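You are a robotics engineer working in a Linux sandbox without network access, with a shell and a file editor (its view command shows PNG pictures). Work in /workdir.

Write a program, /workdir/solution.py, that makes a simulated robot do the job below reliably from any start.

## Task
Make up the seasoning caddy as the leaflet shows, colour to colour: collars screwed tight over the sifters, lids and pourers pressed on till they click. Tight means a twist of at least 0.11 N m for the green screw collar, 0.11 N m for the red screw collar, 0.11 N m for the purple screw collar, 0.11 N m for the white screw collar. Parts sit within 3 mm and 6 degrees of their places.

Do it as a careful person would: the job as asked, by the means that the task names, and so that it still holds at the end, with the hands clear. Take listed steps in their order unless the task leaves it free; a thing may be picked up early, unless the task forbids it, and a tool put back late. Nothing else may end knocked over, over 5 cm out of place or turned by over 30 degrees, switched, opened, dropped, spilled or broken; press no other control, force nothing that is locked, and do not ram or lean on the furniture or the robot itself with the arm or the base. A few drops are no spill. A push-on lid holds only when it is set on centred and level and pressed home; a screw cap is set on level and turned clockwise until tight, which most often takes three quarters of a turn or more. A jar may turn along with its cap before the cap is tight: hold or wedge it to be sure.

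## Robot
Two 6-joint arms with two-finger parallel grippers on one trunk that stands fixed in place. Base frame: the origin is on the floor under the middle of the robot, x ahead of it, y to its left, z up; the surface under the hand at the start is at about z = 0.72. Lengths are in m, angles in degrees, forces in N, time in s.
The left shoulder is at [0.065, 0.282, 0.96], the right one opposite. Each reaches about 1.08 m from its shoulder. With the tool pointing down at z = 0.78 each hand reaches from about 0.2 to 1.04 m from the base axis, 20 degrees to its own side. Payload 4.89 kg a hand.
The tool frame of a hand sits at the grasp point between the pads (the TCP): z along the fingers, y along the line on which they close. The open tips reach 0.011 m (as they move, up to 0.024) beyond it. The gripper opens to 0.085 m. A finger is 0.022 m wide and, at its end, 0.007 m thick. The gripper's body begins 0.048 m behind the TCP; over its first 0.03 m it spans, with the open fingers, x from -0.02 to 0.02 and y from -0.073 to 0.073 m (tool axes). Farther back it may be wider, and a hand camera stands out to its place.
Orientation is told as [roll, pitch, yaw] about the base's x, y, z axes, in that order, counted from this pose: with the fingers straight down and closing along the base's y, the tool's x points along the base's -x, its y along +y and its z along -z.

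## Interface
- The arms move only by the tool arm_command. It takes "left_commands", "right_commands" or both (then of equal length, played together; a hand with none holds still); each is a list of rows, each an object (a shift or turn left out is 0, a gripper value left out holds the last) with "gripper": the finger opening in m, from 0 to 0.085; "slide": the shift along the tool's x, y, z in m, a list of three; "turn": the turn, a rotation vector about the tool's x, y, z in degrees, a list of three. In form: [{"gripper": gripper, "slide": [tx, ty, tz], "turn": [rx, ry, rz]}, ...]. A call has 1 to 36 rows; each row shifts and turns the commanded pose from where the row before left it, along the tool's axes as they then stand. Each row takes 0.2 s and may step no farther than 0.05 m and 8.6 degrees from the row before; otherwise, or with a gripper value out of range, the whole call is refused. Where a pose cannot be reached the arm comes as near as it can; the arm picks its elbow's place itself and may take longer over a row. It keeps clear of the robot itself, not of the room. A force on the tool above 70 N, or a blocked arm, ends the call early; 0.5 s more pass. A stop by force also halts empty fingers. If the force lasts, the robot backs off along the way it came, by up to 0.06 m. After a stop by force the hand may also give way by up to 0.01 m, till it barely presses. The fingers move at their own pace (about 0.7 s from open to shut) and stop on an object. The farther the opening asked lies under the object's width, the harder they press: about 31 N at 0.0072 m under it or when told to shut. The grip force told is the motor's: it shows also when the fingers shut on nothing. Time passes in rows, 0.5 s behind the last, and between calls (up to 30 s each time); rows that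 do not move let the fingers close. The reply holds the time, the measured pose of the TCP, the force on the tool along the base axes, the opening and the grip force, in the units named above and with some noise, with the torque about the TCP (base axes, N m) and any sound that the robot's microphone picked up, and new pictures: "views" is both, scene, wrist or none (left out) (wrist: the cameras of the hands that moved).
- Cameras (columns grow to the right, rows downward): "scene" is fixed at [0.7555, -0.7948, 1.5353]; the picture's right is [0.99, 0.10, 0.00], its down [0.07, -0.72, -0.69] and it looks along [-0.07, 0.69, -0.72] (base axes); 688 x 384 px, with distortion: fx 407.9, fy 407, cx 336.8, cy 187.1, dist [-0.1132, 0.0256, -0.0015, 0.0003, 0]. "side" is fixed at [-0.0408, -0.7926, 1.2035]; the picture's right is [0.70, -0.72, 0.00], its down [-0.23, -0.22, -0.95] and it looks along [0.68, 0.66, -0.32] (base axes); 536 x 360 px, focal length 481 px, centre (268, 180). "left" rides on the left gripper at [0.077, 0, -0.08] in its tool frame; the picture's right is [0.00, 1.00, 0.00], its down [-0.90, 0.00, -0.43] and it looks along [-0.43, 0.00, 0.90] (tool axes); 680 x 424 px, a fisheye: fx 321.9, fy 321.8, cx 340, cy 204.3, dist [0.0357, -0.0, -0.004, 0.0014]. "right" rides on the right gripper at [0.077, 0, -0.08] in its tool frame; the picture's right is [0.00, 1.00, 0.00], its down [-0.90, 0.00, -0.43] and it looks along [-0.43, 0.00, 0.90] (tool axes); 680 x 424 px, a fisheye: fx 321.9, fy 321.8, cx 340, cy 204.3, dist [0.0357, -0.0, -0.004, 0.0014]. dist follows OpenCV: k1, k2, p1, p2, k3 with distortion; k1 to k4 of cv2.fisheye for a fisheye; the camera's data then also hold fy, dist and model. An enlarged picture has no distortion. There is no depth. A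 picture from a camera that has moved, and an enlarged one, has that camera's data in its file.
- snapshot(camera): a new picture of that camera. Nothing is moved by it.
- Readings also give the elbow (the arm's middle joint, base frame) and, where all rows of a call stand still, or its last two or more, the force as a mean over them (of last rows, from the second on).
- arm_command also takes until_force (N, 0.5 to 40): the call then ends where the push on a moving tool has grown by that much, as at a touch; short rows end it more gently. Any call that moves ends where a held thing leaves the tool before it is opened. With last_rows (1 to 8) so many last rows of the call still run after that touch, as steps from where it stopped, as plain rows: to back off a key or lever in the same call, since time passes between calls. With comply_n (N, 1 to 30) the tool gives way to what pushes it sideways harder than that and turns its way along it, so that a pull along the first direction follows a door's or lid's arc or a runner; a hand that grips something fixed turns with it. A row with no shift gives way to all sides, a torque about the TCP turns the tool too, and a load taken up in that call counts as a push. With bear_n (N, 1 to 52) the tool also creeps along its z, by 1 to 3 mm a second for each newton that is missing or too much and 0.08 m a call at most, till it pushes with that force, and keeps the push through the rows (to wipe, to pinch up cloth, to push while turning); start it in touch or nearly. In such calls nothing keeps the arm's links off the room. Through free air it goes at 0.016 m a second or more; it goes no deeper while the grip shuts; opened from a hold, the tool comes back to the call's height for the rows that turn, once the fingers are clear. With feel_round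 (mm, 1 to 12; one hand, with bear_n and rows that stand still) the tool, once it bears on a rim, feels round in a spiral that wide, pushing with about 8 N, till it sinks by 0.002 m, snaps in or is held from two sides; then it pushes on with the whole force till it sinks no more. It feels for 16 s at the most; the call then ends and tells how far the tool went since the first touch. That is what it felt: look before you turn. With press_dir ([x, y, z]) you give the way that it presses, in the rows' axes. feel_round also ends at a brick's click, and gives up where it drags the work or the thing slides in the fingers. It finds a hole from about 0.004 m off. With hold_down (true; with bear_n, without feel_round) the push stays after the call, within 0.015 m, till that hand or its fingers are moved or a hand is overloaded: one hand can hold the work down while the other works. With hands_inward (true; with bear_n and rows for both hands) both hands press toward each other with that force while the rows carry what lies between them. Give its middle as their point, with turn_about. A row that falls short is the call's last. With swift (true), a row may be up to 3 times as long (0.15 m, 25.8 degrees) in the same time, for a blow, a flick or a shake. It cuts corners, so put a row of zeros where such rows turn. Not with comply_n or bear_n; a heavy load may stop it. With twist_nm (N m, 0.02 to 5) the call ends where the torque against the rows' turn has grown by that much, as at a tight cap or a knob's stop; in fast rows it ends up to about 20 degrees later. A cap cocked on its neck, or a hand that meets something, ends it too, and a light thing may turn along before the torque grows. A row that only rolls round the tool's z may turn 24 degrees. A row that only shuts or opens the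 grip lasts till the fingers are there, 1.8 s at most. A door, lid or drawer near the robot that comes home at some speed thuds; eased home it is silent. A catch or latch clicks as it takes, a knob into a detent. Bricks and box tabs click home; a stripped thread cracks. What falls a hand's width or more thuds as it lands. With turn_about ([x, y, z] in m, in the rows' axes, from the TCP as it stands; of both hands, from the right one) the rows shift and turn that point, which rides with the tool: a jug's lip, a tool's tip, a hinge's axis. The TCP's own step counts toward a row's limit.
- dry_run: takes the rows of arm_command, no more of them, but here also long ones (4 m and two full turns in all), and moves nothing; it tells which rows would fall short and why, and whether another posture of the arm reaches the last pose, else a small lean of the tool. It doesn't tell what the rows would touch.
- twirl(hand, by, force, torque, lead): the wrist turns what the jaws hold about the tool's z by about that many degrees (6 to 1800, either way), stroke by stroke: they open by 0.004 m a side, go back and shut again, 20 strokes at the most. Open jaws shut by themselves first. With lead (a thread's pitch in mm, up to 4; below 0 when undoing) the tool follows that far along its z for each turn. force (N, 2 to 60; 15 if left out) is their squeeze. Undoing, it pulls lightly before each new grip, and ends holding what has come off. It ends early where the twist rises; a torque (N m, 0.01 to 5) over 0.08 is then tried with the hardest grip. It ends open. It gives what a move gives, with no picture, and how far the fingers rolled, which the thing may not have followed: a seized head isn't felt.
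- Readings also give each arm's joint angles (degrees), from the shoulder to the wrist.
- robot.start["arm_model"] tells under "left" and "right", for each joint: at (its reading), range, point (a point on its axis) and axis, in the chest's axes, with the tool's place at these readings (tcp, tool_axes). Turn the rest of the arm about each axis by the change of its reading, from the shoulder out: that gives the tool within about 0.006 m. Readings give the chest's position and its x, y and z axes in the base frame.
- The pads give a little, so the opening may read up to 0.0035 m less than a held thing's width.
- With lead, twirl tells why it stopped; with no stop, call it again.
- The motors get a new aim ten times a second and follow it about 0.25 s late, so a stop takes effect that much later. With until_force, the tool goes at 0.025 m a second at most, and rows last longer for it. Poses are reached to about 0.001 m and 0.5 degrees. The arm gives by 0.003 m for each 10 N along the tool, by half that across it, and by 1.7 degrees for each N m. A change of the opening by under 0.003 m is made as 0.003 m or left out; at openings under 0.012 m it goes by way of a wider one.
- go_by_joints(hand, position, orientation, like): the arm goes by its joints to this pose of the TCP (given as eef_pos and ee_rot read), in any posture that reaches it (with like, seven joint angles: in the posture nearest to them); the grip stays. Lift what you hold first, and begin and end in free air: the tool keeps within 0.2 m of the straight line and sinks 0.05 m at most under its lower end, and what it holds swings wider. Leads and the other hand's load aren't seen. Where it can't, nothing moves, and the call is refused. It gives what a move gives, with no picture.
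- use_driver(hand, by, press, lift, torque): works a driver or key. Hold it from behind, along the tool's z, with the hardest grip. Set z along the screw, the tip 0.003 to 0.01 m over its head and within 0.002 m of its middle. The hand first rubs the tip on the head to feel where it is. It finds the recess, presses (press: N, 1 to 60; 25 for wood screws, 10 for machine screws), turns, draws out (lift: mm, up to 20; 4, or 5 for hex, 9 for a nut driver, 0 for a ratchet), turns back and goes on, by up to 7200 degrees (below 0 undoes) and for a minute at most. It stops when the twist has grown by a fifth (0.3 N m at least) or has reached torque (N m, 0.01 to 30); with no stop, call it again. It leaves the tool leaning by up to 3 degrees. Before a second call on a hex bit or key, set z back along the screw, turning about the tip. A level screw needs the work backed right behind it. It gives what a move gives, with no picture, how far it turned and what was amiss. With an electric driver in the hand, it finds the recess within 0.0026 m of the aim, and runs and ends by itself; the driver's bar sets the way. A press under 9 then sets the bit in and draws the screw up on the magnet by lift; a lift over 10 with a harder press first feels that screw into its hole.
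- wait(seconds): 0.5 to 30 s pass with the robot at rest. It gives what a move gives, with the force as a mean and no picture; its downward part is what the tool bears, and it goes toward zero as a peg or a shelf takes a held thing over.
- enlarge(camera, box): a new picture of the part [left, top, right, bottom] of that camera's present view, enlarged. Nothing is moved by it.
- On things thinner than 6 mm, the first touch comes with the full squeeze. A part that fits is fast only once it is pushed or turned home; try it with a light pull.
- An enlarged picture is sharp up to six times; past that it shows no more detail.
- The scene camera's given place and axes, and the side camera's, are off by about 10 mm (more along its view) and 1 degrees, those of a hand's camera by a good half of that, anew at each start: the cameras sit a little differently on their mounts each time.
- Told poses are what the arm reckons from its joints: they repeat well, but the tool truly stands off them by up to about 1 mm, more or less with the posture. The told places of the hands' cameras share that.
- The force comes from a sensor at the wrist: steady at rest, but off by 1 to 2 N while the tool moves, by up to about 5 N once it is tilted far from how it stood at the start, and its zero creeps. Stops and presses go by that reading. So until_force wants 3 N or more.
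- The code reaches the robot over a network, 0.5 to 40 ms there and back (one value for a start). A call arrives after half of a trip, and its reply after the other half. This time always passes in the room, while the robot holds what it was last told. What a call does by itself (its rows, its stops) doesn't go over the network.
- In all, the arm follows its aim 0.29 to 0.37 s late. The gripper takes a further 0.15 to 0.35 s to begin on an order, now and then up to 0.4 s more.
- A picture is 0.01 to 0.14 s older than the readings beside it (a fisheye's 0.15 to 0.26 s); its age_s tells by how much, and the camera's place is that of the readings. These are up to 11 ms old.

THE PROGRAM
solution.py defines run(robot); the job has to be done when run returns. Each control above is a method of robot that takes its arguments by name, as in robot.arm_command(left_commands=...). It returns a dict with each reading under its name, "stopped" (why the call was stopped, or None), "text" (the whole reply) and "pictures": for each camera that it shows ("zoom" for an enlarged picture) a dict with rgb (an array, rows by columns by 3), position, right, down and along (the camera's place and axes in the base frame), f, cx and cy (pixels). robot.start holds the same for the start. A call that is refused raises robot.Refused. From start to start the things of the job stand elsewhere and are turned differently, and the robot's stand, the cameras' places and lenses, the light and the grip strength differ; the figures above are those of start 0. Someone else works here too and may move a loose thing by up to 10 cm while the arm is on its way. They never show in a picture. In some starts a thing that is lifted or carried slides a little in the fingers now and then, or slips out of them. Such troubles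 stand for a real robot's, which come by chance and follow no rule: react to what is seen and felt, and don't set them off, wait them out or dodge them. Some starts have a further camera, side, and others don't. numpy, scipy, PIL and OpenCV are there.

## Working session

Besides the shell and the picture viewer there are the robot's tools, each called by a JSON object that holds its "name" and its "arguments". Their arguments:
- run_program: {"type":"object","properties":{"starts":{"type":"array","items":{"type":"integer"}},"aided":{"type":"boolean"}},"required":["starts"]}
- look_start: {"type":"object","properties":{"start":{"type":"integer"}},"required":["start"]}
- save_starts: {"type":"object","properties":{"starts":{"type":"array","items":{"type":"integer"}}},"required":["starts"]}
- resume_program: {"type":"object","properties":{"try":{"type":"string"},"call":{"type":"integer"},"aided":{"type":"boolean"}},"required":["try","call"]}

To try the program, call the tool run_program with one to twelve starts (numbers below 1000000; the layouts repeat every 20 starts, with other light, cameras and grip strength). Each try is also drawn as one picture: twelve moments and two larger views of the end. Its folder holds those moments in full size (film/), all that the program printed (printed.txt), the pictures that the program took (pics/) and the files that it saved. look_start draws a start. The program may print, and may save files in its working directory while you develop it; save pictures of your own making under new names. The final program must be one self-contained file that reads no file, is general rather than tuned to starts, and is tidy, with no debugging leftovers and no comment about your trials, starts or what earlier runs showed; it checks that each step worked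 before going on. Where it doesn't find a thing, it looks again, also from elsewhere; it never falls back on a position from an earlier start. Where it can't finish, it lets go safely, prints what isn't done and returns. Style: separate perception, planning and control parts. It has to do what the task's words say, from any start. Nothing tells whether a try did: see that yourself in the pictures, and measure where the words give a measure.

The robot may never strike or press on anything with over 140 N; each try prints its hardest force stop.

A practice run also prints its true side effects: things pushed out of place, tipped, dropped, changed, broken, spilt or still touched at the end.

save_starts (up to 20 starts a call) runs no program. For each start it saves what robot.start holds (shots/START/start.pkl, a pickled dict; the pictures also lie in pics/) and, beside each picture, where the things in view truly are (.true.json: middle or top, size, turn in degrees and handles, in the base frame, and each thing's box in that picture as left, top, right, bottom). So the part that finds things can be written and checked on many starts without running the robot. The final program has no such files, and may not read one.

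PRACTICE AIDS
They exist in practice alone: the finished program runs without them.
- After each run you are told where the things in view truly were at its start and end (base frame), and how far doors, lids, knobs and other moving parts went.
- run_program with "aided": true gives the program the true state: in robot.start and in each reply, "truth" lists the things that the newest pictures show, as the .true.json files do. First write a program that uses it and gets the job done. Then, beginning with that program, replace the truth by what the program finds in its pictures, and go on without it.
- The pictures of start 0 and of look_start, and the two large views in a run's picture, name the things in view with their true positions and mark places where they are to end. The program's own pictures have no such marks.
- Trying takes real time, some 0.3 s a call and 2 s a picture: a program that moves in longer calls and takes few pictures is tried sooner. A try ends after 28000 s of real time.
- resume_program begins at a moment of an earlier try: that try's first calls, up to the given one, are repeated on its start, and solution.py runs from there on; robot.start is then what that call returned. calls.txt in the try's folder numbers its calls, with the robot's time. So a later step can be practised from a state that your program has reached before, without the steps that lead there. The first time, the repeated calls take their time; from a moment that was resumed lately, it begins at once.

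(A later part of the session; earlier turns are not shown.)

{"name": "run_program", "arguments": {"starts": [1,2,3,5,6,9,10,11]}}

```text
start 1: the program ran to its end; ended at 1983 s after 1302 calls; force stops 0; side effects: none; picture: runs/032_start1/film.png
truly, at the start (base frame, m): oak caddy middle [0.665, -0.1, 0.739], turned -90.0 degrees; oregano jar middle [0.509, -0.171, 0.763], turned -132.0 degrees; steel sifter middle [0.729, 0.093, 0.725], turned -150.0 degrees; chilli jar middle [0.631, -0.427, 0.763], turned 154.0 degrees; steel sifter middle [0.791, 0.102, 0.725], turned -91.0 degrees; garlic jar middle [0.742, -0.393, 0.763], turned 24.0 degrees; steel sifter middle [0.4, 0.161, 0.725], turned 86.0 degrees; parmesan jar middle [0.487, -0.046, 0.763], turned 34.0 degrees; steel sifter middle [0.803, 0.039, 0.725], turned 78.0 degrees; oil cruet middle [0.438, -0.296, 0.783], turned -63.0 degrees; vinegar cruet middle [0.818, -0.302, 0.783], turned -52.0 degrees; green screw collar middle [0.737, 0.219, 0.731], turned 100.0 degrees; green shaker lid middle [0.639, 0.196, 0.725], turned -162.0 degrees; red screw collar middle [0.544, 0.112, 0.731], turned -89.0 degrees; red shaker lid middle [0.474, 0.042, 0.725], turned -47.0 degrees; purple screw collar middle [0.826, -0.158, 0.731], turned 92.0 degrees
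truly, at the end (base frame, m): oak caddy middle [0.665, -0.1, 0.739], turned -90.0 degrees; oregano jar middle [0.624, -0.018, 0.773], turned 180.0 degrees; steel sifter middle [0.706, -0.018, 0.813], turned -163.0 degrees; chilli jar middle [0.624, -0.182, 0.773], turned 179.0 degrees; steel sifter middle [0.707, -0.182, 0.813], turned -125.0 degrees; garlic jar middle [0.706, -0.018, 0.773], turned 0.0 degrees; steel sifter middle [0.624, -0.018, 0.813], turned 57.0 degrees; parmesan jar middle [0.706, -0.182, 0.773], turned -1.0 degrees; steel sifter middle [0.624, -0.182, 0.813], turned 46.0 degrees; oil cruet middle [0.624, -0.099, 0.793], turned -90.0 degrees; vinegar cruet middle [0.706, -0.101, 0.793], turned 1.0 degrees; green screw collar middle [0.624, -0.018, 0.817], turned 26.0 degrees; green shaker lid middle [0.624, -0.018, 0.829], turned -180.0 degrees; red screw collar middle [0.624, -0.182, 0.817], turned -107.0 degrees; red shaker lid middle [0.624, -0.182, 0.828], turned -62.0 degrees; purple screw collar middle [0.706, -0.018, 0.817], turned 73.0 degrees
Trying again: DROP sifter white 0.05.
Trying again: DROP collar white 0.02.
Trying again: DROP collar red 0.003.
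Trying again: the green collar has shifted in the fingers.
Trying again: DROP lid purple 0.02.
Trying again: DROP lid green 0.003.
Trying again: DROP cruet brown 0.02.
Trying again: DROP pourer brown 0.05.
Trying again: DROP pourer yellow 0.003.
Trying again: the right arm was stopped: stopped in row 4 (right hand): the held thing left the tool; the commanded pose is now the measured one.
Trying again: the yellow pourer is not where it was.
The caddy is made up.

start 2: the program ran to its end; ended at 1601 s after 1038 calls; force stops 0; side effects: none; picture: runs/032_start2/film.png
truly, at the start (base frame, m): oak caddy middle [0.615, -0.2, 0.739], turned -90.0 degrees; oregano jar middle [0.452, -0.121, 0.763], turned 14.0 degrees; steel sifter middle [0.76, -0.218, 0.725], turned 86.0 degrees; chilli jar middle [0.443, -0.213, 0.763], turned -85.0 degrees; steel sifter middle [0.761, -0.088, 0.725], turned 91.0 degrees; garlic jar middle [0.627, -0.436, 0.763], turned 13.0 degrees; steel sifter middle [0.362, 0.083, 0.725], turned -121.0 degrees; parmesan jar middle [0.456, -0.457, 0.763], turned -126.0 degrees; steel sifter middle [0.621, -0.023, 0.725], turned 99.0 degrees; oil cruet middle [0.722, -0.517, 0.783], turned 164.0 degrees; vinegar cruet middle [0.75, -0.399, 0.783], turned -72.0 degrees; green screw collar middle [0.85, 0.087, 0.731], turned -2.0 degrees; green shaker lid middle [0.763, 0.066, 0.725], turned 138.0 degrees; red screw collar middle [0.449, 0.034, 0.731], turned -100.0 degrees; red shaker lid middle [0.687, 0.14, 0.725], turned 125.0 degrees; purple screw collar middle [0.715, -0.019, 0.731], turned 56.0 degrees
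truly, at the end (base frame, m): oak caddy middle [0.615, -0.2, 0.739], turned -90.0 degrees; oregano jar middle [0.575, -0.118, 0.773], turned 0.0 degrees; steel sifter middle [0.655, -0.282, 0.813], turned 141.0 degrees; chilli jar middle [0.573, -0.282, 0.773], turned 180.0 degrees; steel sifter middle [0.655, -0.117, 0.813], turned 74.0 degrees; garlic jar middle [0.656, -0.118, 0.773], turned -2.0 degrees; steel sifter middle [0.575, -0.118, 0.813], turned -151.0 degrees; parmesan jar middle [0.656, -0.282, 0.773], turned -92.0 degrees; steel sifter middle [0.573, -0.281, 0.813], turned -173.0 degrees; oil cruet middle [0.574, -0.2, 0.793], turned 180.0 degrees; vinegar cruet middle [0.657, -0.201, 0.793], turned 0.0 degrees; green screw collar middle [0.575, -0.118, 0.817], turned -112.0 degrees; green shaker lid middle [0.575, -0.118, 0.829], turned 135.0 degrees; red screw collar middle [0.573, -0.282, 0.817], turned 167.0 degrees; red shaker lid middle [0.573, -0.282, 0.827], turned 94.0 degrees; purple screw collar middle [0.656, -0.118, 0.817], turned -9.0 degrees
Trying again: DROP sifter white 0.003.
Trying again: DROP sifter green 0.05.
Trying again: DROP collar red 0.003.
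Trying again: DROP lid purple 0.02.
Trying again: DROP lid green 0.05.
Trying again: DROP cruet brown 0.003.
The caddy is made up.

start 3: the program ran to its end; ended at 1736 s after 1116 calls; force stops 0; side effects: none; picture: runs/032_start3/film.png
truly, at the start (base frame, m): oak caddy middle [0.615, -0.1, 0.739], turned -90.0 degrees; oregano jar middle [0.391, -0.239, 0.763], turned -134.0 degrees; steel sifter middle [0.454, -0.115, 0.725], turned -76.0 degrees; chilli jar middle [0.658, -0.285, 0.763], turned 29.0 degrees; steel sifter middle [0.333, 0.099, 0.725], turned 69.0 degrees; garlic jar middle [0.519, -0.28, 0.763], turned -143.0 degrees; steel sifter middle [0.722, 0.18, 0.725], turned 97.0 degrees; parmesan jar middle [0.551, -0.431, 0.763], turned 78.0 degrees; steel sifter middle [0.81, 0.179, 0.725], turned 96.0 degrees; oil cruet middle [0.688, -0.431, 0.783], turned 134.0 degrees; vinegar cruet middle [0.738, -0.32, 0.783], turned -71.0 degrees; green screw collar middle [0.402, 0.211, 0.731], turned 35.0 degrees; green shaker lid middle [0.584, 0.16, 0.725], turned -155.0 degrees; red screw collar middle [0.502, 0.261, 0.731], turned 90.0 degrees; red shaker lid middle [0.744, 0.102, 0.725], turned 29.0 degrees; purple screw collar middle [0.775, 0.026, 0.731], turned 162.0 degrees
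truly, at the end (base frame, m): oak caddy middle [0.615, -0.1, 0.739], turned -91.0 degrees; oregano jar middle [0.576, -0.017, 0.773], turned 179.0 degrees; steel sifter middle [0.654, -0.183, 0.813], turned -107.0 degrees; chilli jar middle [0.572, -0.181, 0.773], turned -92.0 degrees; steel sifter middle [0.572, -0.181, 0.813], turned 37.0 degrees; garlic jar middle [0.657, -0.018, 0.773], turned 177.0 degrees; steel sifter middle [0.658, -0.019, 0.813], turned 87.0 degrees; parmesan jar middle [0.654, -0.182, 0.773], turned 89.0 degrees; steel sifter middle [0.575, -0.017, 0.813], turned 48.0 degrees; oil cruet middle [0.573, -0.098, 0.793], turned 179.0 degrees; vinegar cruet middle [0.657, -0.101, 0.793], turned -1.0 degrees; green screw collar middle [0.576, -0.017, 0.817], turned 14.0 degrees; green shaker lid middle [0.576, -0.017, 0.828], turned -156.0 degrees; red screw collar middle [0.572, -0.181, 0.817], turned -5.0 degrees; red shaker lid middle [0.572, -0.181, 0.827], turned 28.0 degrees; purple screw collar middle [0.657, -0.018, 0.817], turned 74.0 degrees
Trying again: DROP jar green 0.02.
Trying again: DROP sifter purple 0.02.
Trying again: DROP collar white 0.003.
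Trying again: DROP collar purple 0.003.
Trying again: DROP collar green 0.02.
Trying again: DROP cruet brown 0.05.
Trying again: DROP pourer yellow 0.003.
The caddy is made up.

start 5: the program ran to its end; ended at 1937 s after 1229 calls; force stops 0; side effects: none; picture: runs/032_start5/film.png
truly, at the start (base frame, m): oak caddy middle [0.679, -0.126, 0.739], turned -85.0 degrees; oregano jar middle [0.483, -0.177, 0.763], turned 13.0 degrees; steel sifter middle [0.746, 0.102, 0.725], turned 55.0 degrees; chilli jar middle [0.513, -0.331, 0.763], turned -80.0 degrees; steel sifter middle [0.612, 0.254, 0.725], turned -139.0 degrees; garlic jar middle [0.825, -0.166, 0.763], turned -102.0 degrees; steel sifter middle [0.929, 0.207, 0.725], turned -110.0 degrees; parmesan jar middle [0.527, -0.09, 0.763], turned 60.0 degrees; steel sifter middle [0.86, 0.216, 0.725], turned 108.0 degrees; oil cruet middle [0.632, -0.347, 0.783], turned 51.0 degrees; vinegar cruet middle [0.81, -0.351, 0.783], turned -156.0 degrees; green screw collar middle [0.779, 0.236, 0.731], turned -51.0 degrees; green shaker lid middle [0.676, 0.293, 0.725], turned 90.0 degrees; red screw collar middle [0.515, 0.133, 0.731], turned -69.0 degrees; red shaker lid middle [0.678, 0.082, 0.725], turned -76.0 degrees; purple screw collar middle [0.822, 0.028, 0.731], turned 2.0 degrees
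truly, at the end (base frame, m): oak caddy middle [0.679, -0.126, 0.739], turned -85.0 degrees; oregano jar middle [0.631, -0.048, 0.773], turned 4.0 degrees; steel sifter middle [0.727, -0.204, 0.813], turned 46.0 degrees; chilli jar middle [0.645, -0.211, 0.773], turned -87.0 degrees; steel sifter middle [0.713, -0.041, 0.813], turned -150.0 degrees; garlic jar middle [0.713, -0.041, 0.773], turned -86.0 degrees; steel sifter middle [0.631, -0.047, 0.813], turned -89.0 degrees; parmesan jar middle [0.727, -0.204, 0.773], turned 4.0 degrees; steel sifter middle [0.644, -0.211, 0.813], turned 52.0 degrees; oil cruet middle [0.637, -0.13, 0.793], turned 5.0 degrees; vinegar cruet middle [0.721, -0.122, 0.793], turned -85.0 degrees; green screw collar middle [0.631, -0.048, 0.817], turned -142.0 degrees; green shaker lid middle [0.631, -0.048, 0.827], turned 66.0 degrees; red screw collar middle [0.645, -0.211, 0.817], turned -161.0 degrees; red shaker lid middle [0.645, -0.211, 0.827], turned -101.0 degrees; purple screw collar middle [0.713, -0.041, 0.817], turned -25.0 degrees
Trying again: DROP sifter white 0.02.
Trying again: DROP sifter green 0.05.
Trying again: DROP collar white 0.003.
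Trying again: DROP collar purple 0.003.
Trying again: DROP collar green 0.003.
Trying again: DROP lid white 0.05.
Trying again: DROP lid purple 0.003.
Trying again: the right arm was stopped: stopped in row 6 (right hand): the held thing left the tool; the commanded pose is now the measured one.
Trying again: DROP pourer yellow 0.003.
The caddy is made up.

start 6: the program ran to its end; ended at 1728 s after 1098 calls; force stops 0; side effects: none; picture: runs/032_start6/film.png
truly, at the start (base frame, m): oak caddy middle [0.612, -0.044, 0.739], turned -89.0 degrees; oregano jar middle [0.43, -0.236, 0.763], turned -88.0 degrees; steel sifter middle [0.682, 0.212, 0.725], turned -87.0 degrees; chilli jar middle [0.756, -0.172, 0.763], turned 98.0 degrees; steel sifter middle [0.934, 0.295, 0.725], turned -36.0 degrees; garlic jar middle [0.635, -0.269, 0.763], turned -25.0 degrees; steel sifter middle [0.616, 0.219, 0.725], turned 100.0 degrees; parmesan jar middle [0.441, -0.106, 0.763], turned -5.0 degrees; steel sifter middle [0.712, 0.273, 0.725], turned -70.0 degrees; oil cruet middle [0.506, -0.364, 0.783], turned -57.0 degrees; vinegar cruet middle [0.763, -0.365, 0.783], turned 173.0 degrees; green screw collar middle [0.383, 0.16, 0.731], turned 72.0 degrees; green shaker lid middle [0.494, 0.167, 0.725], turned 84.0 degrees; red screw collar middle [0.615, 0.138, 0.731], turned 103.0 degrees; red shaker lid middle [0.53, 0.264, 0.725], turned 145.0 degrees; purple screw collar middle [0.758, -0.051, 0.731], turned 33.0 degrees
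truly, at the end (base frame, m): oak caddy middle [0.611, -0.044, 0.739], turned -89.0 degrees; oregano jar middle [0.57, 0.037, 0.773], turned -91.0 degrees; steel sifter middle [0.652, 0.039, 0.813], turned -101.0 degrees; chilli jar middle [0.572, -0.126, 0.773], turned 90.0 degrees; steel sifter middle [0.569, 0.038, 0.813], turned -56.0 degrees; garlic jar middle [0.652, 0.039, 0.773], turned -90.0 degrees; steel sifter middle [0.652, -0.125, 0.813], turned 86.0 degrees; parmesan jar middle [0.653, -0.125, 0.773], turned 0.0 degrees; steel sifter middle [0.572, -0.126, 0.813], turned -122.0 degrees; oil cruet middle [0.571, -0.044, 0.793], turned -90.0 degrees; vinegar cruet middle [0.652, -0.044, 0.793], turned -89.0 degrees; green screw collar middle [0.57, 0.037, 0.817], turned -6.0 degrees; green shaker lid middle [0.57, 0.037, 0.827], turned 67.0 degrees; red screw collar middle [0.572, -0.126, 0.817], turned 128.0 degrees; red shaker lid middle [0.572, -0.125, 0.829], turned 113.0 degrees; purple screw collar middle [0.652, 0.039, 0.817], turned 0.0 degrees
Trying again: the purple jar is not where it was.
Trying again: DROP sifter purple 0.003.
Trying again: DROP sifter red 0.05.
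Trying again: DROP sifter green 0.003.
Trying again: the purple lid has shifted in the fingers.
Trying again: DROP lid red 0.003.
The caddy is made up.

start 9: the program ran to its end; ended at 1666 s after 1020 calls; force stops 0; side effects: none; picture: runs/032_start9/film.png
truly, at the start (base frame, m): oak caddy middle [0.526, -0.056, 0.739], turned -87.0 degrees; oregano jar middle [0.316, -0.047, 0.763], turned -4.0 degrees; steel sifter middle [0.558, 0.219, 0.725], turned -120.0 degrees; chilli jar middle [0.334, -0.37, 0.763], turned 70.0 degrees; steel sifter middle [0.778, 0.281, 0.725], turned -120.0 degrees; garlic jar middle [0.482, -0.322, 0.763], turned 173.0 degrees; steel sifter middle [0.481, 0.306, 0.725], turned -77.0 degrees; parmesan jar middle [0.538, -0.248, 0.763], turned -2.0 degrees; steel sifter middle [0.693, 0.247, 0.725], turned -170.0 degrees; oil cruet middle [0.556, -0.367, 0.783], turned 99.0 degrees; vinegar cruet middle [0.618, -0.264, 0.783], turned -123.0 degrees; green screw collar middle [0.437, 0.222, 0.731], turned 113.0 degrees; green shaker lid middle [0.33, 0.179, 0.725], turned 102.0 degrees; red screw collar middle [0.521, 0.141, 0.731], turned -135.0 degrees; red shaker lid middle [0.639, 0.152, 0.725], turned 158.0 degrees; purple screw collar middle [0.676, -0.007, 0.731], turned -156.0 degrees
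truly, at the end (base frame, m): oak caddy middle [0.526, -0.056, 0.739], turned -88.0 degrees; oregano jar middle [0.482, 0.025, 0.773], turned -90.0 degrees; steel sifter middle [0.57, -0.137, 0.813], turned -136.0 degrees; chilli jar middle [0.488, -0.139, 0.773], turned 92.0 degrees; steel sifter middle [0.482, 0.025, 0.813], turned -173.0 degrees; garlic jar middle [0.564, 0.027, 0.773], turned 180.0 degrees; steel sifter middle [0.564, 0.027, 0.813], turned -94.0 degrees; parmesan jar middle [0.569, -0.137, 0.773], turned 2.0 degrees; steel sifter middle [0.488, -0.139, 0.813], turned 132.0 degrees; oil cruet middle [0.556, -0.367, 0.783], turned 99.0 degrees; vinegar cruet middle [0.618, -0.264, 0.783], turned -123.0 degrees; green screw collar middle [0.482, 0.025, 0.817], turned 92.0 degrees; green shaker lid middle [0.33, 0.179, 0.725], turned 102.0 degrees; red screw collar middle [0.488, -0.139, 0.817], turned 145.0 degrees; red shaker lid middle [0.639, 0.152, 0.725], turned 158.0 degrees; purple screw collar middle [0.564, 0.027, 0.817], turned 151.0 degrees
Trying again: DROP jar purple 0.003.
Trying again: DROP sifter white 0.02.
Trying again: DROP sifter red 0.003.
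Trying again: DROP sifter green 0.02.
Trying again: DROP collar purple 0.05.
Trying again: DROP collar green 0.003.
Trying again: DROP lid white 0.003.
Trying again: the lid for the white place sits badly.
Trying again: the white lid is not where it was.
Giving up: no lid for the white place is to be seen.
Not done: lid (white), lid (purple), lid (red), lid (green), cruet (brown), cruet (yellow), pourer (brown), pourer (yellow).

start 10: the program ran to its end; ended at 1820 s after 1198 calls; force stops 0; side effects: none; picture: runs/032_start10/film.png
truly, at the start (base frame, m): oak caddy middle [0.515, -0.1, 0.739], turned -90.0 degrees; oregano jar middle [0.448, -0.381, 0.763], turned -43.0 degrees; steel sifter middle [0.596, 0.233, 0.725], turned 94.0 degrees; chilli jar middle [0.48, -0.294, 0.763], turned -11.0 degrees; steel sifter middle [0.246, 0.164, 0.725], turned 158.0 degrees; garlic jar middle [0.652, -0.333, 0.763], turned 110.0 degrees; steel sifter middle [0.335, 0.151, 0.725], turned -65.0 degrees; parmesan jar middle [0.266, -0.222, 0.763], turned 1.0 degrees; steel sifter middle [0.666, 0.198, 0.725], turned 179.0 degrees; oil cruet middle [0.636, -0.416, 0.783], turned 167.0 degrees; vinegar cruet middle [0.668, -0.048, 0.783], turned -127.0 degrees; green screw collar middle [0.681, 0.121, 0.731], turned 85.0 degrees; green shaker lid middle [0.575, 0.126, 0.725], turned 117.0 degrees; red screw collar middle [0.47, 0.253, 0.731], turned 0.0 degrees; red shaker lid middle [0.37, -0.048, 0.725], turned -48.0 degrees; purple screw collar middle [0.752, 0.218, 0.731], turned 16.0 degrees
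truly, at the end (base frame, m): oak caddy middle [0.515, -0.1, 0.739], turned -91.0 degrees; oregano jar middle [0.474, -0.017, 0.773], turned -91.0 degrees; steel sifter middle [0.473, -0.182, 0.813], turned 79.0 degrees; chilli jar middle [0.473, -0.181, 0.773], turned -91.0 degrees; steel sifter middle [0.556, -0.181, 0.813], turned 111.0 degrees; garlic jar middle [0.557, -0.018, 0.773], turned -1.0 degrees; steel sifter middle [0.556, -0.017, 0.813], turned -81.0 degrees; parmesan jar middle [0.555, -0.182, 0.773], turned -1.0 degrees; steel sifter middle [0.475, -0.017, 0.813], turned 174.0 degrees; oil cruet middle [0.474, -0.1, 0.793], turned 179.0 degrees; vinegar cruet middle [0.555, -0.099, 0.793], turned -91.0 degrees; green screw collar middle [0.474, -0.017, 0.817], turned -52.0 degrees; green shaker lid middle [0.475, -0.017, 0.829], turned 115.0 degrees; red screw collar middle [0.473, -0.181, 0.817], turned -94.0 degrees; red shaker lid middle [0.473, -0.181, 0.829], turned -49.0 degrees; purple screw collar middle [0.557, -0.018, 0.817], turned -109.0 degrees
Trying again: DROP sifter purple 0.05.
Trying again: DROP sifter green 0.02.
Trying again: DROP collar purple 0.003.
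Trying again: DROP collar green 0.05.
Trying again: DROP lid white 0.003.
Trying again: DROP lid purple 0.05.
Trying again: DROP lid red 0.003.
Trying again: DROP lid green 0.003.
Trying again: DROP cruet brown 0.003.
Trying again: DROP cruet yellow 0.003.
The caddy is made up.

start 11: the program ran to its end; ended at 1737 s after 2517 calls; force stops 0; side effects: none; picture: runs/032_start11/film.png
truly, at the start (base frame, m): oak caddy middle [0.518, -0.105, 0.739], turned -92.0 degrees; oregano jar middle [0.53, -0.29, 0.763], turned -87.0 degrees; steel sifter middle [0.287, 0.051, 0.725], turned -108.0 degrees; chilli jar middle [0.491, -0.384, 0.763], turned -55.0 degrees; steel sifter middle [0.354, -0.057, 0.725], turned -140.0 degrees; garlic jar middle [0.288, -0.277, 0.763], turned 130.0 degrees; steel sifter middle [0.344, 0.255, 0.725], turned -81.0 degrees; parmesan jar middle [0.376, -0.365, 0.763], turned 152.0 degrees; steel sifter middle [0.744, 0.172, 0.725], turned -54.0 degrees; oil cruet middle [0.598, -0.393, 0.783], turned 143.0 degrees; vinegar cruet middle [0.662, -0.264, 0.783], turned -49.0 degrees; green screw collar middle [0.631, 0.196, 0.731], turned 65.0 degrees; green shaker lid middle [0.529, 0.147, 0.725], turned -113.0 degrees; red screw collar middle [0.425, 0.221, 0.731], turned -51.0 degrees; red shaker lid middle [0.666, -0.126, 0.725], turned -119.0 degrees; purple screw collar middle [0.532, 0.247, 0.731], turned -80.0 degrees
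truly, at the end (base frame, m): oak caddy middle [0.517, -0.105, 0.739], turned -94.0 degrees; oregano jar middle [0.483, -0.021, 0.773], turned -94.0 degrees; steel sifter middle [0.471, -0.184, 0.813], turned -142.0 degrees; chilli jar middle [0.471, -0.184, 0.773], turned -94.0 degrees; steel sifter middle [0.552, -0.19, 0.813], turned -160.0 degrees; garlic jar middle [0.564, -0.026, 0.773], turned 87.0 degrees; steel sifter middle [0.564, -0.026, 0.813], turned -108.0 degrees; parmesan jar middle [0.553, -0.189, 0.773], turned 177.0 degrees; steel sifter middle [0.483, -0.021, 0.813], turned 167.0 degrees; oil cruet middle [0.476, -0.102, 0.793], turned 176.0 degrees; vinegar cruet middle [0.559, -0.108, 0.793], turned -4.0 degrees; green screw collar middle [0.483, -0.021, 0.817], turned -7.0 degrees; green shaker lid middle [0.483, -0.02, 0.829], turned -118.0 degrees; red screw collar middle [0.471, -0.184, 0.817], turned -154.0 degrees; red shaker lid middle [0.471, -0.183, 0.828], turned -94.0 degrees; purple screw collar middle [0.564, -0.026, 0.817], turned -166.0 degrees
Trying again: DROP jar green 0.02.
Trying again: DROP sifter purple 0.02.
Trying again: DROP collar white 0.05.
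Trying again: DROP collar purple 0.003.
Trying again: DROP collar green 0.003.
Trying again: DROP lid purple 0.003.
Trying again: DROP lid red 0.02.
Trying again: DROP lid green 0.003.
Trying again: DROP cruet brown 0.02.
Trying again: no room to put the brown pourer down.
Trying again: no room to put the brown pourer down.
Trying again: no room to put the brown pourer down.
Trying again: no room to put the brown pourer down.
Trying again: no room to put the brown pourer down.
Trying again: no room to put the brown pourer down.
Trying again: no room to put the brown pourer down.
Trying again: no room to put the brown pourer down.
Giving up: every attempt at the brown place's pourer has failed.
The right arm could not withdraw: the right arm fell short by 50 mm.
Not done: pourer (brown), pourer (yellow).
```

```bash
cd /workdir; for s in 1 6; do awk '/DROP lid/{c=22} c&&c--' runs/032_start$s/trace.txt | grep -v "loose\|caddy" | cut -c1-200 | head -32; done; echo; awk '/DROP lid/{c=22} c&&c--' runs/032_start9/trace.txt | cut -c1-200
```

```text
DROP lid purple [2.2, -1.6, 20.0]
# 1269.3 recover DROP lid purple 0.02 lid purple
# 1270.9 look_round purple lid
# 1280.4 work_on lid purple
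# 1280.4 hover_over lid purple 0.0
# 1285.8 level_out lid purple
# 1285.8 press_top lid purple 8
    1293.4 arm_command {'until_force': 4} [706.5, -17.8, 858.7] F [0.4, 1.3, 2.6] T [-0.23, 0.05, 0.04] w 0.0164 ['stopped in row 14 (right hand): UF']
    1295.2 arm_command {'until_force': 8} [706.7, -17.7, 858.6] F [0.2, 1.3, 3.2] T [-0.22, 0.02, 0.03] w 0.0164 ['stopped in row 6 (right hand): UF']
    1296.7 arm_command {} [706.3, -17.6, 906.8] F [0.6, 0.7, 0.9] T [-0.11, 0.06, 0.0] w 0.0164 ['heard: snap']
  proud 1.1
 pic 178 top purple lid [706.9, -17.5, 822.0] d [0.5, 0.5] 0.0 q 0.55
# 1296.7 work_on lid red
# 1296.7 take right red lid ([473.4, 42.0, 745.1], 45, 'lean', 0)
 pic 179 table red lid [474.0, 42.7, 720.0] d [0.7, 0.7] 0.0 q 0.87
 pic 180 table red lid [474.1, 42.4, 720.0] d [0.0, -0.3] 0.0 q 0.94
 pic 181 hand red lid [-0.1, -0.1, 24.7] d [-0.0, -0.1, 0.0] [0.0, 0.0, 0.0] q 0.92 w 0.0428
 pic 183 hand red lid [-0.1, -0.1, 24.7] d [-0.0, 0.0, 0.0] [0.0, 0.0, 0.0] q 0.87 w 0.0428
 pic 184 top red collar [624.3, -182.1, 806.0] d [0.3, -0.1] 0.0 q 0.81
 pic 185 hand red lid [-0.1, -0.0, 24.7] d [0.0, 0.0, 0.0] [0.0, 0.0, 0.0] q 0.8 w 0.0428
DROP lid green [0.6, 1.2, 3.0]
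# 1365.7 recover DROP lid green 0.003 lid green
# 1367.2 look_round green lid
# 1379.7 work_on lid green
# 1379.7 hover_over lid green 0.0
# 1385.1 level_out lid green
# 1385.1 press_top lid green 8
    1392.5 arm_command {'until_force': 4} [625.0, -17.6, 858.4] F [-0.1, 1.0, 1.6] T [-0.17, -0.04, 0.03] w 0.0161 ['stopped in row 13 (right hand): UF']
    1394.4 arm_command {'until_force': 8} [625.3, -17.5, 858.4] F [-0.4, 1.1, 2.4] T [-0.17, -0.09, 0.03] w 0.0161 ['stopped in row 7 (right hand): UF']
    1395.8 arm_command {} [625.0, -17.8, 906.9] F [0.2, 0.3, 0.4] T [-0.08, 0.02, 0.01] w 0.0161 ['heard: snap']
  proud 0.9
 pic 198 top green lid [625.0, -17.4, 822.0] d [0.2, 0.4] 0.0 q 0.57
DROP lid red [-0.3, 2.2, 3.0]
# 1359.7 recover DROP lid red 0.003 lid red
# 1361.1 look_round red lid
# 1373.1 work_on lid red
# 1373.1 hover_over lid red 0.0
# 1378.7 level_out lid red
# 1378.7 press_top lid red 8
    1386.0 arm_command {'until_force': 4} [571.9, -125.3, 858.7] F [-0.3, -0.5, 1.5] T [0.06, 0.04, 0.01] w 0.016 ['stopped in row 14 (right hand): UF']
    1387.7 arm_command {'until_force': 8} [572.1, -125.2, 858.6] F [0.4, 0.0, 2.7] T [-0.04, 0.1, 0.02] w 0.016 ['stopped in row 6 (right hand): UF']
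    1389.1 arm_command {} [571.7, -125.4, 907.1] F [-0.2, -0.2, -1.0] T [0.01, -0.01, 0.0] w 0.016 ['heard: snap']
  proud 1.1
 pic 188 top red lid [572.9, -124.8, 822.0] d [0.9, 0.6] 0.0 q 0.73
# 1389.1 work_on lid green
# 1389.1 take right green lid ([495.0, 167.9, 745.1], 60, 'lean', 0)
 pic 189 table green lid [494.7, 167.5, 720.0] d [-0.3, -0.4] 0.0 q 0.83
 pic 190 table green lid [494.8, 167.3, 720.0] d [0.1, -0.2] 0.0 q 0.86
 pic 191 hand green lid [0.3, 0.1, 24.6] d [-0.0, 0.1, 0.0] [0.0, 0.0, 0.0] q 0.89 w 0.0429
 pic 193 hand green lid [0.2, 0.1, 24.6] d [-0.0, 0.0, 0.0] [0.0, 0.0, 0.0] q 0.88 w 0.0429
 pic 194 top green collar [570.2, 38.2, 806.0] d [-0.2, -0.3] 0.0 q 0.78
 pic 195 hand green lid [0.1, 0.1, 24.6] d [-0.2, 0.0, 0.0] [0.0, 0.0, 0.0] q 0.79 w 0.0429

DROP lid white [-0.4, 2.2, 3.0]
# 1308.4 recover DROP lid white 0.003 lid white
# 1309.9 look_round white lid
  loose 7 ['brown cruet 0.618 -0.264 1.12', 'yellow pourer(l) 0.673 -0.141 1.23', 'brown pourer(l) 0.437 0.127 0.95', 'green lid 0.330 0.179 1.17', 'red lid 0.639 0.152 1.33', 'yellow cruet 0.555 -0.3
# 1322.0 work_on lid white
# 1322.0 hover_over lid white 0.0
 pic 176 caddy [525.8, -55.9] d [0.4, 0.0] 0.1 q 0.96
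# 1328.5 level_out lid white
# 1328.5 press_top lid white 8
    1335.5 arm_command {'until_force': 4} [569.9, -136.7, 862.5] F [-0.1, 1.6, 0.6] T [-0.22, -0.02, 0.01] w 0.0164 ['stopped in row 12 (right hand): UF']
    1337.1 arm_command {'until_force': 8} [570.0, -136.6, 862.5] F [-0.3, 1.2, 1.0] T [-0.22, -0.03, 0.02] w 0.0164 ['stopped in row 5 (right hand): UF']
  proud 5.0
# 1338.5 recover the lid for the white place sits badly lid white
# 1338.5 work_on lid white
# 1338.5 take right white lid ([569.8, -136.5, 852.1], 91, 'lean', 0)
 pic 177 table white lid [569.8, -145.1, 827.0] d [-0.0, -8.6] 0.0 q 0.95
 pic 178 table white lid [569.6, -140.6, 827.0] d [-0.1, 4.5] 0.0 q 0.62
# 1353.5 recover the white lid is not where it was lid white
# 1353.5 look_round white lid
  loose 7 ['brown cruet 0.618 -0.264 1.10', 'yellow pourer(l) 0.673 -0.141 1.21', 'brown pourer(l) 0.437 0.127 0.95', 'green lid 0.330 0.179 1.17', 'red lid 0.639 0.152 1.33', 'yellow cruet 0.555 -0.3
# 1367.3 work_on lid white
# 1367.3 survey_again (0.03, 0.08) lid
  loose 7 ['yellow pourer(l) 0.673 -0.141 0.95', 'brown pourer(l) 0.437 0.126 1.02', 'brown cruet 0.618 -0.264 1.08', 'yellow cruet 0.555 -0.367 1.29', 'red lid 0.638 0.152 1.38', 'green lid 0.329 0.1
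```

```bash
cd /workdir && awk '/work_on pourer brown/{f=1} f' runs/032_start11/trace.txt | cut -c1-260 | head -24; tail -8 runs/032_start11/trace.txt | cut -c1-400; tail -30 runs/032_start11/calls.txt | awk '{print $NF}' | uniq -c; awk '{print $NF}' runs/032_start11/calls.txt | sort | uniq -c
```

```text
# 1521.4 work_on pourer brown
# 1528.0 take left brown pourer ([625.6, 76.4, 751.3], -2, 'lean', 0)
 pic 222 table brown pourer [640.1, 74.6, 734.0] d [1.5, -1.3] -1.0 q 0.79
 pic 223 table brown pourer [640.5, 74.4, 734.0] d [0.4, -0.1] 0.0 q 0.83
 pic 224 hand brown pourer [-12.8, -0.5, 16.4] d [0.6, -0.5, -0.8] [-0.0, 0.1, 0.2] q 0.8 w 0.0285
# 1544.8 put_down left 0.0
 pic 225 hand brown pourer [-12.8, -0.6, 16.4] d [0.0, -0.1, 0.0] [-0.0, 0.0, 0.1] q 0.68 w 0.0285
    1565.5 arm_command {'until_force': 4} [307.4, -9.3, 751.1] F [1.7, 1.1, 0.9] T [-0.11, 0.2, 0.03] w 0.0285 ['stopped in row 11 (left hand): UF']
# 1576.3 take right brown pourer ([298.1, 8.2, 746.2], 117, 'lean', 55)
 pic 226 table brown pourer [314.9, -16.8, 734.0] d [2.1, 4.1] -0.1 q 0.77
 pic 227 table brown pourer [314.8, -16.9, 734.0] d [-0.1, -0.1] 0.3 q 0.84
 pic 228 hand brown pourer [8.5, 0.0, 33.6] d [0.2, 0.0, 0.0] [-0.0, -0.0, 0.6] q 0.73 w 0.0281
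# 1595.8 put_down right -1.5707963267948966
# 1595.8 recover no room to put the brown pourer down pourer brown
# 1595.8 put_down right
# 1595.8 recover no room to put the brown pourer down pourer brown
# 1595.8 put_down right
# 1595.8 recover no room to put the brown pourer down pourer brown
# 1595.8 put_down right
# 1595.8 recover no room to put the brown pourer down pourer brown
# 1595.8 put_down right
# 1595.8 recover no room to put the brown pourer down pourer brown
# 1595.8 put_down right
# 1595.8 recover no room to put the brown pourer down pourer brown
# 1595.8 recover no room to put the brown pourer down pourer brown
# 1595.8 put_down right
# 1595.8 recover no room to put the brown pourer down pourer brown
# 1595.8 put_down right
# 1595.8 withdraw
# 1595.8 put_down right
    1735.6 arm_command {} [300.1, 11.8, 838.4] F [-0.4, -0.5, -0.7] T [-0.06, -0.06, 0.09] w 0.0359 ['right hand out of reach, approached as far as the arm can: row 4 (row 4: the arm would meet the other arm; short by 0.035 m and 0.0 degrees)']
    1736.5 arm_command {} [300.1, 11.9, 838.3] F [-0.1, -0.6, -0.7] T [-0.05, -0.03, 0.06] w 0.0359 ['right hand out of reach, approached as far as the arm can: row 1 (row 1: the arm would meet the other arm; short by 0.025 m and 0.0 degrees)']
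     26 dry_run
      4 arm_command
    719 arm_command
   1540 dry_run
    245 enlarge
      4 twirl
      9 wait
```

```bash
cd /workdir; ls; ls src dev old; wc -l src/*.py
```

```text
build.sh
dev
old
pics
runs
shots
solution.py
src
start0
trace.txt
v
dev:
bias.py
cal.py
core.py
crop.py
e1.py
e10.py
e11.py
e12.py
e13.py
e14.py
e2.py
e3.py
e4.py
e5.py
e6.py
e7.py
e8.py
e9.py
ed.py
f1.py
f2.py
feat.pkl
feat.py
hook.py
hyp.py
lr.py
m1.py
m10.py
m11.py
m12.py
m13.py
m14.py
m15.py
m16.py
m17.py
m2.py
m3.py
m4.py
m5.py
m6.py
m7.py
m8.py
m9.py
mont.py
pfit.py
pick.py
show.py
sol.py
st.py
t1.py
t10.py
t11.py
t12.py
t13.py
t14.py
t15.py
t16.py
t17.py
t18.py
t19.py
t2.py
t20.py
t21.py
t22.py
t23.py
t24.py
t25.py
t26.py
t27.py
t28.py
t29.py
t3.py
t30.py
t31.py
t3b.py
t4.py
t5.py
t6.py
t7.py
t8.py
t9.py
top.py
tr.sh
xlib.py

old:
src_a
src_b
src_c
src_d
src_e
src_f

src:
00_head.py
10_things.py
20_views.py
30_caddy.py
40_detect.py
50_plan.py
60_arm.py
65_cell.py
70_look.py
75_handle.py
80_seat.py
90_job.py
    16 src/00_head.py
   270 src/10_things.py
   239 src/20_views.py
   148 src/30_caddy.py
   376 src/40_detect.py
   438 src/50_plan.py
   193 src/60_arm.py
    60 src/65_cell.py
   224 src/70_look.py
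   110 src/75_handle.py
   195 src/80_seat.py
   103 src/90_job.py
  2372 total
```

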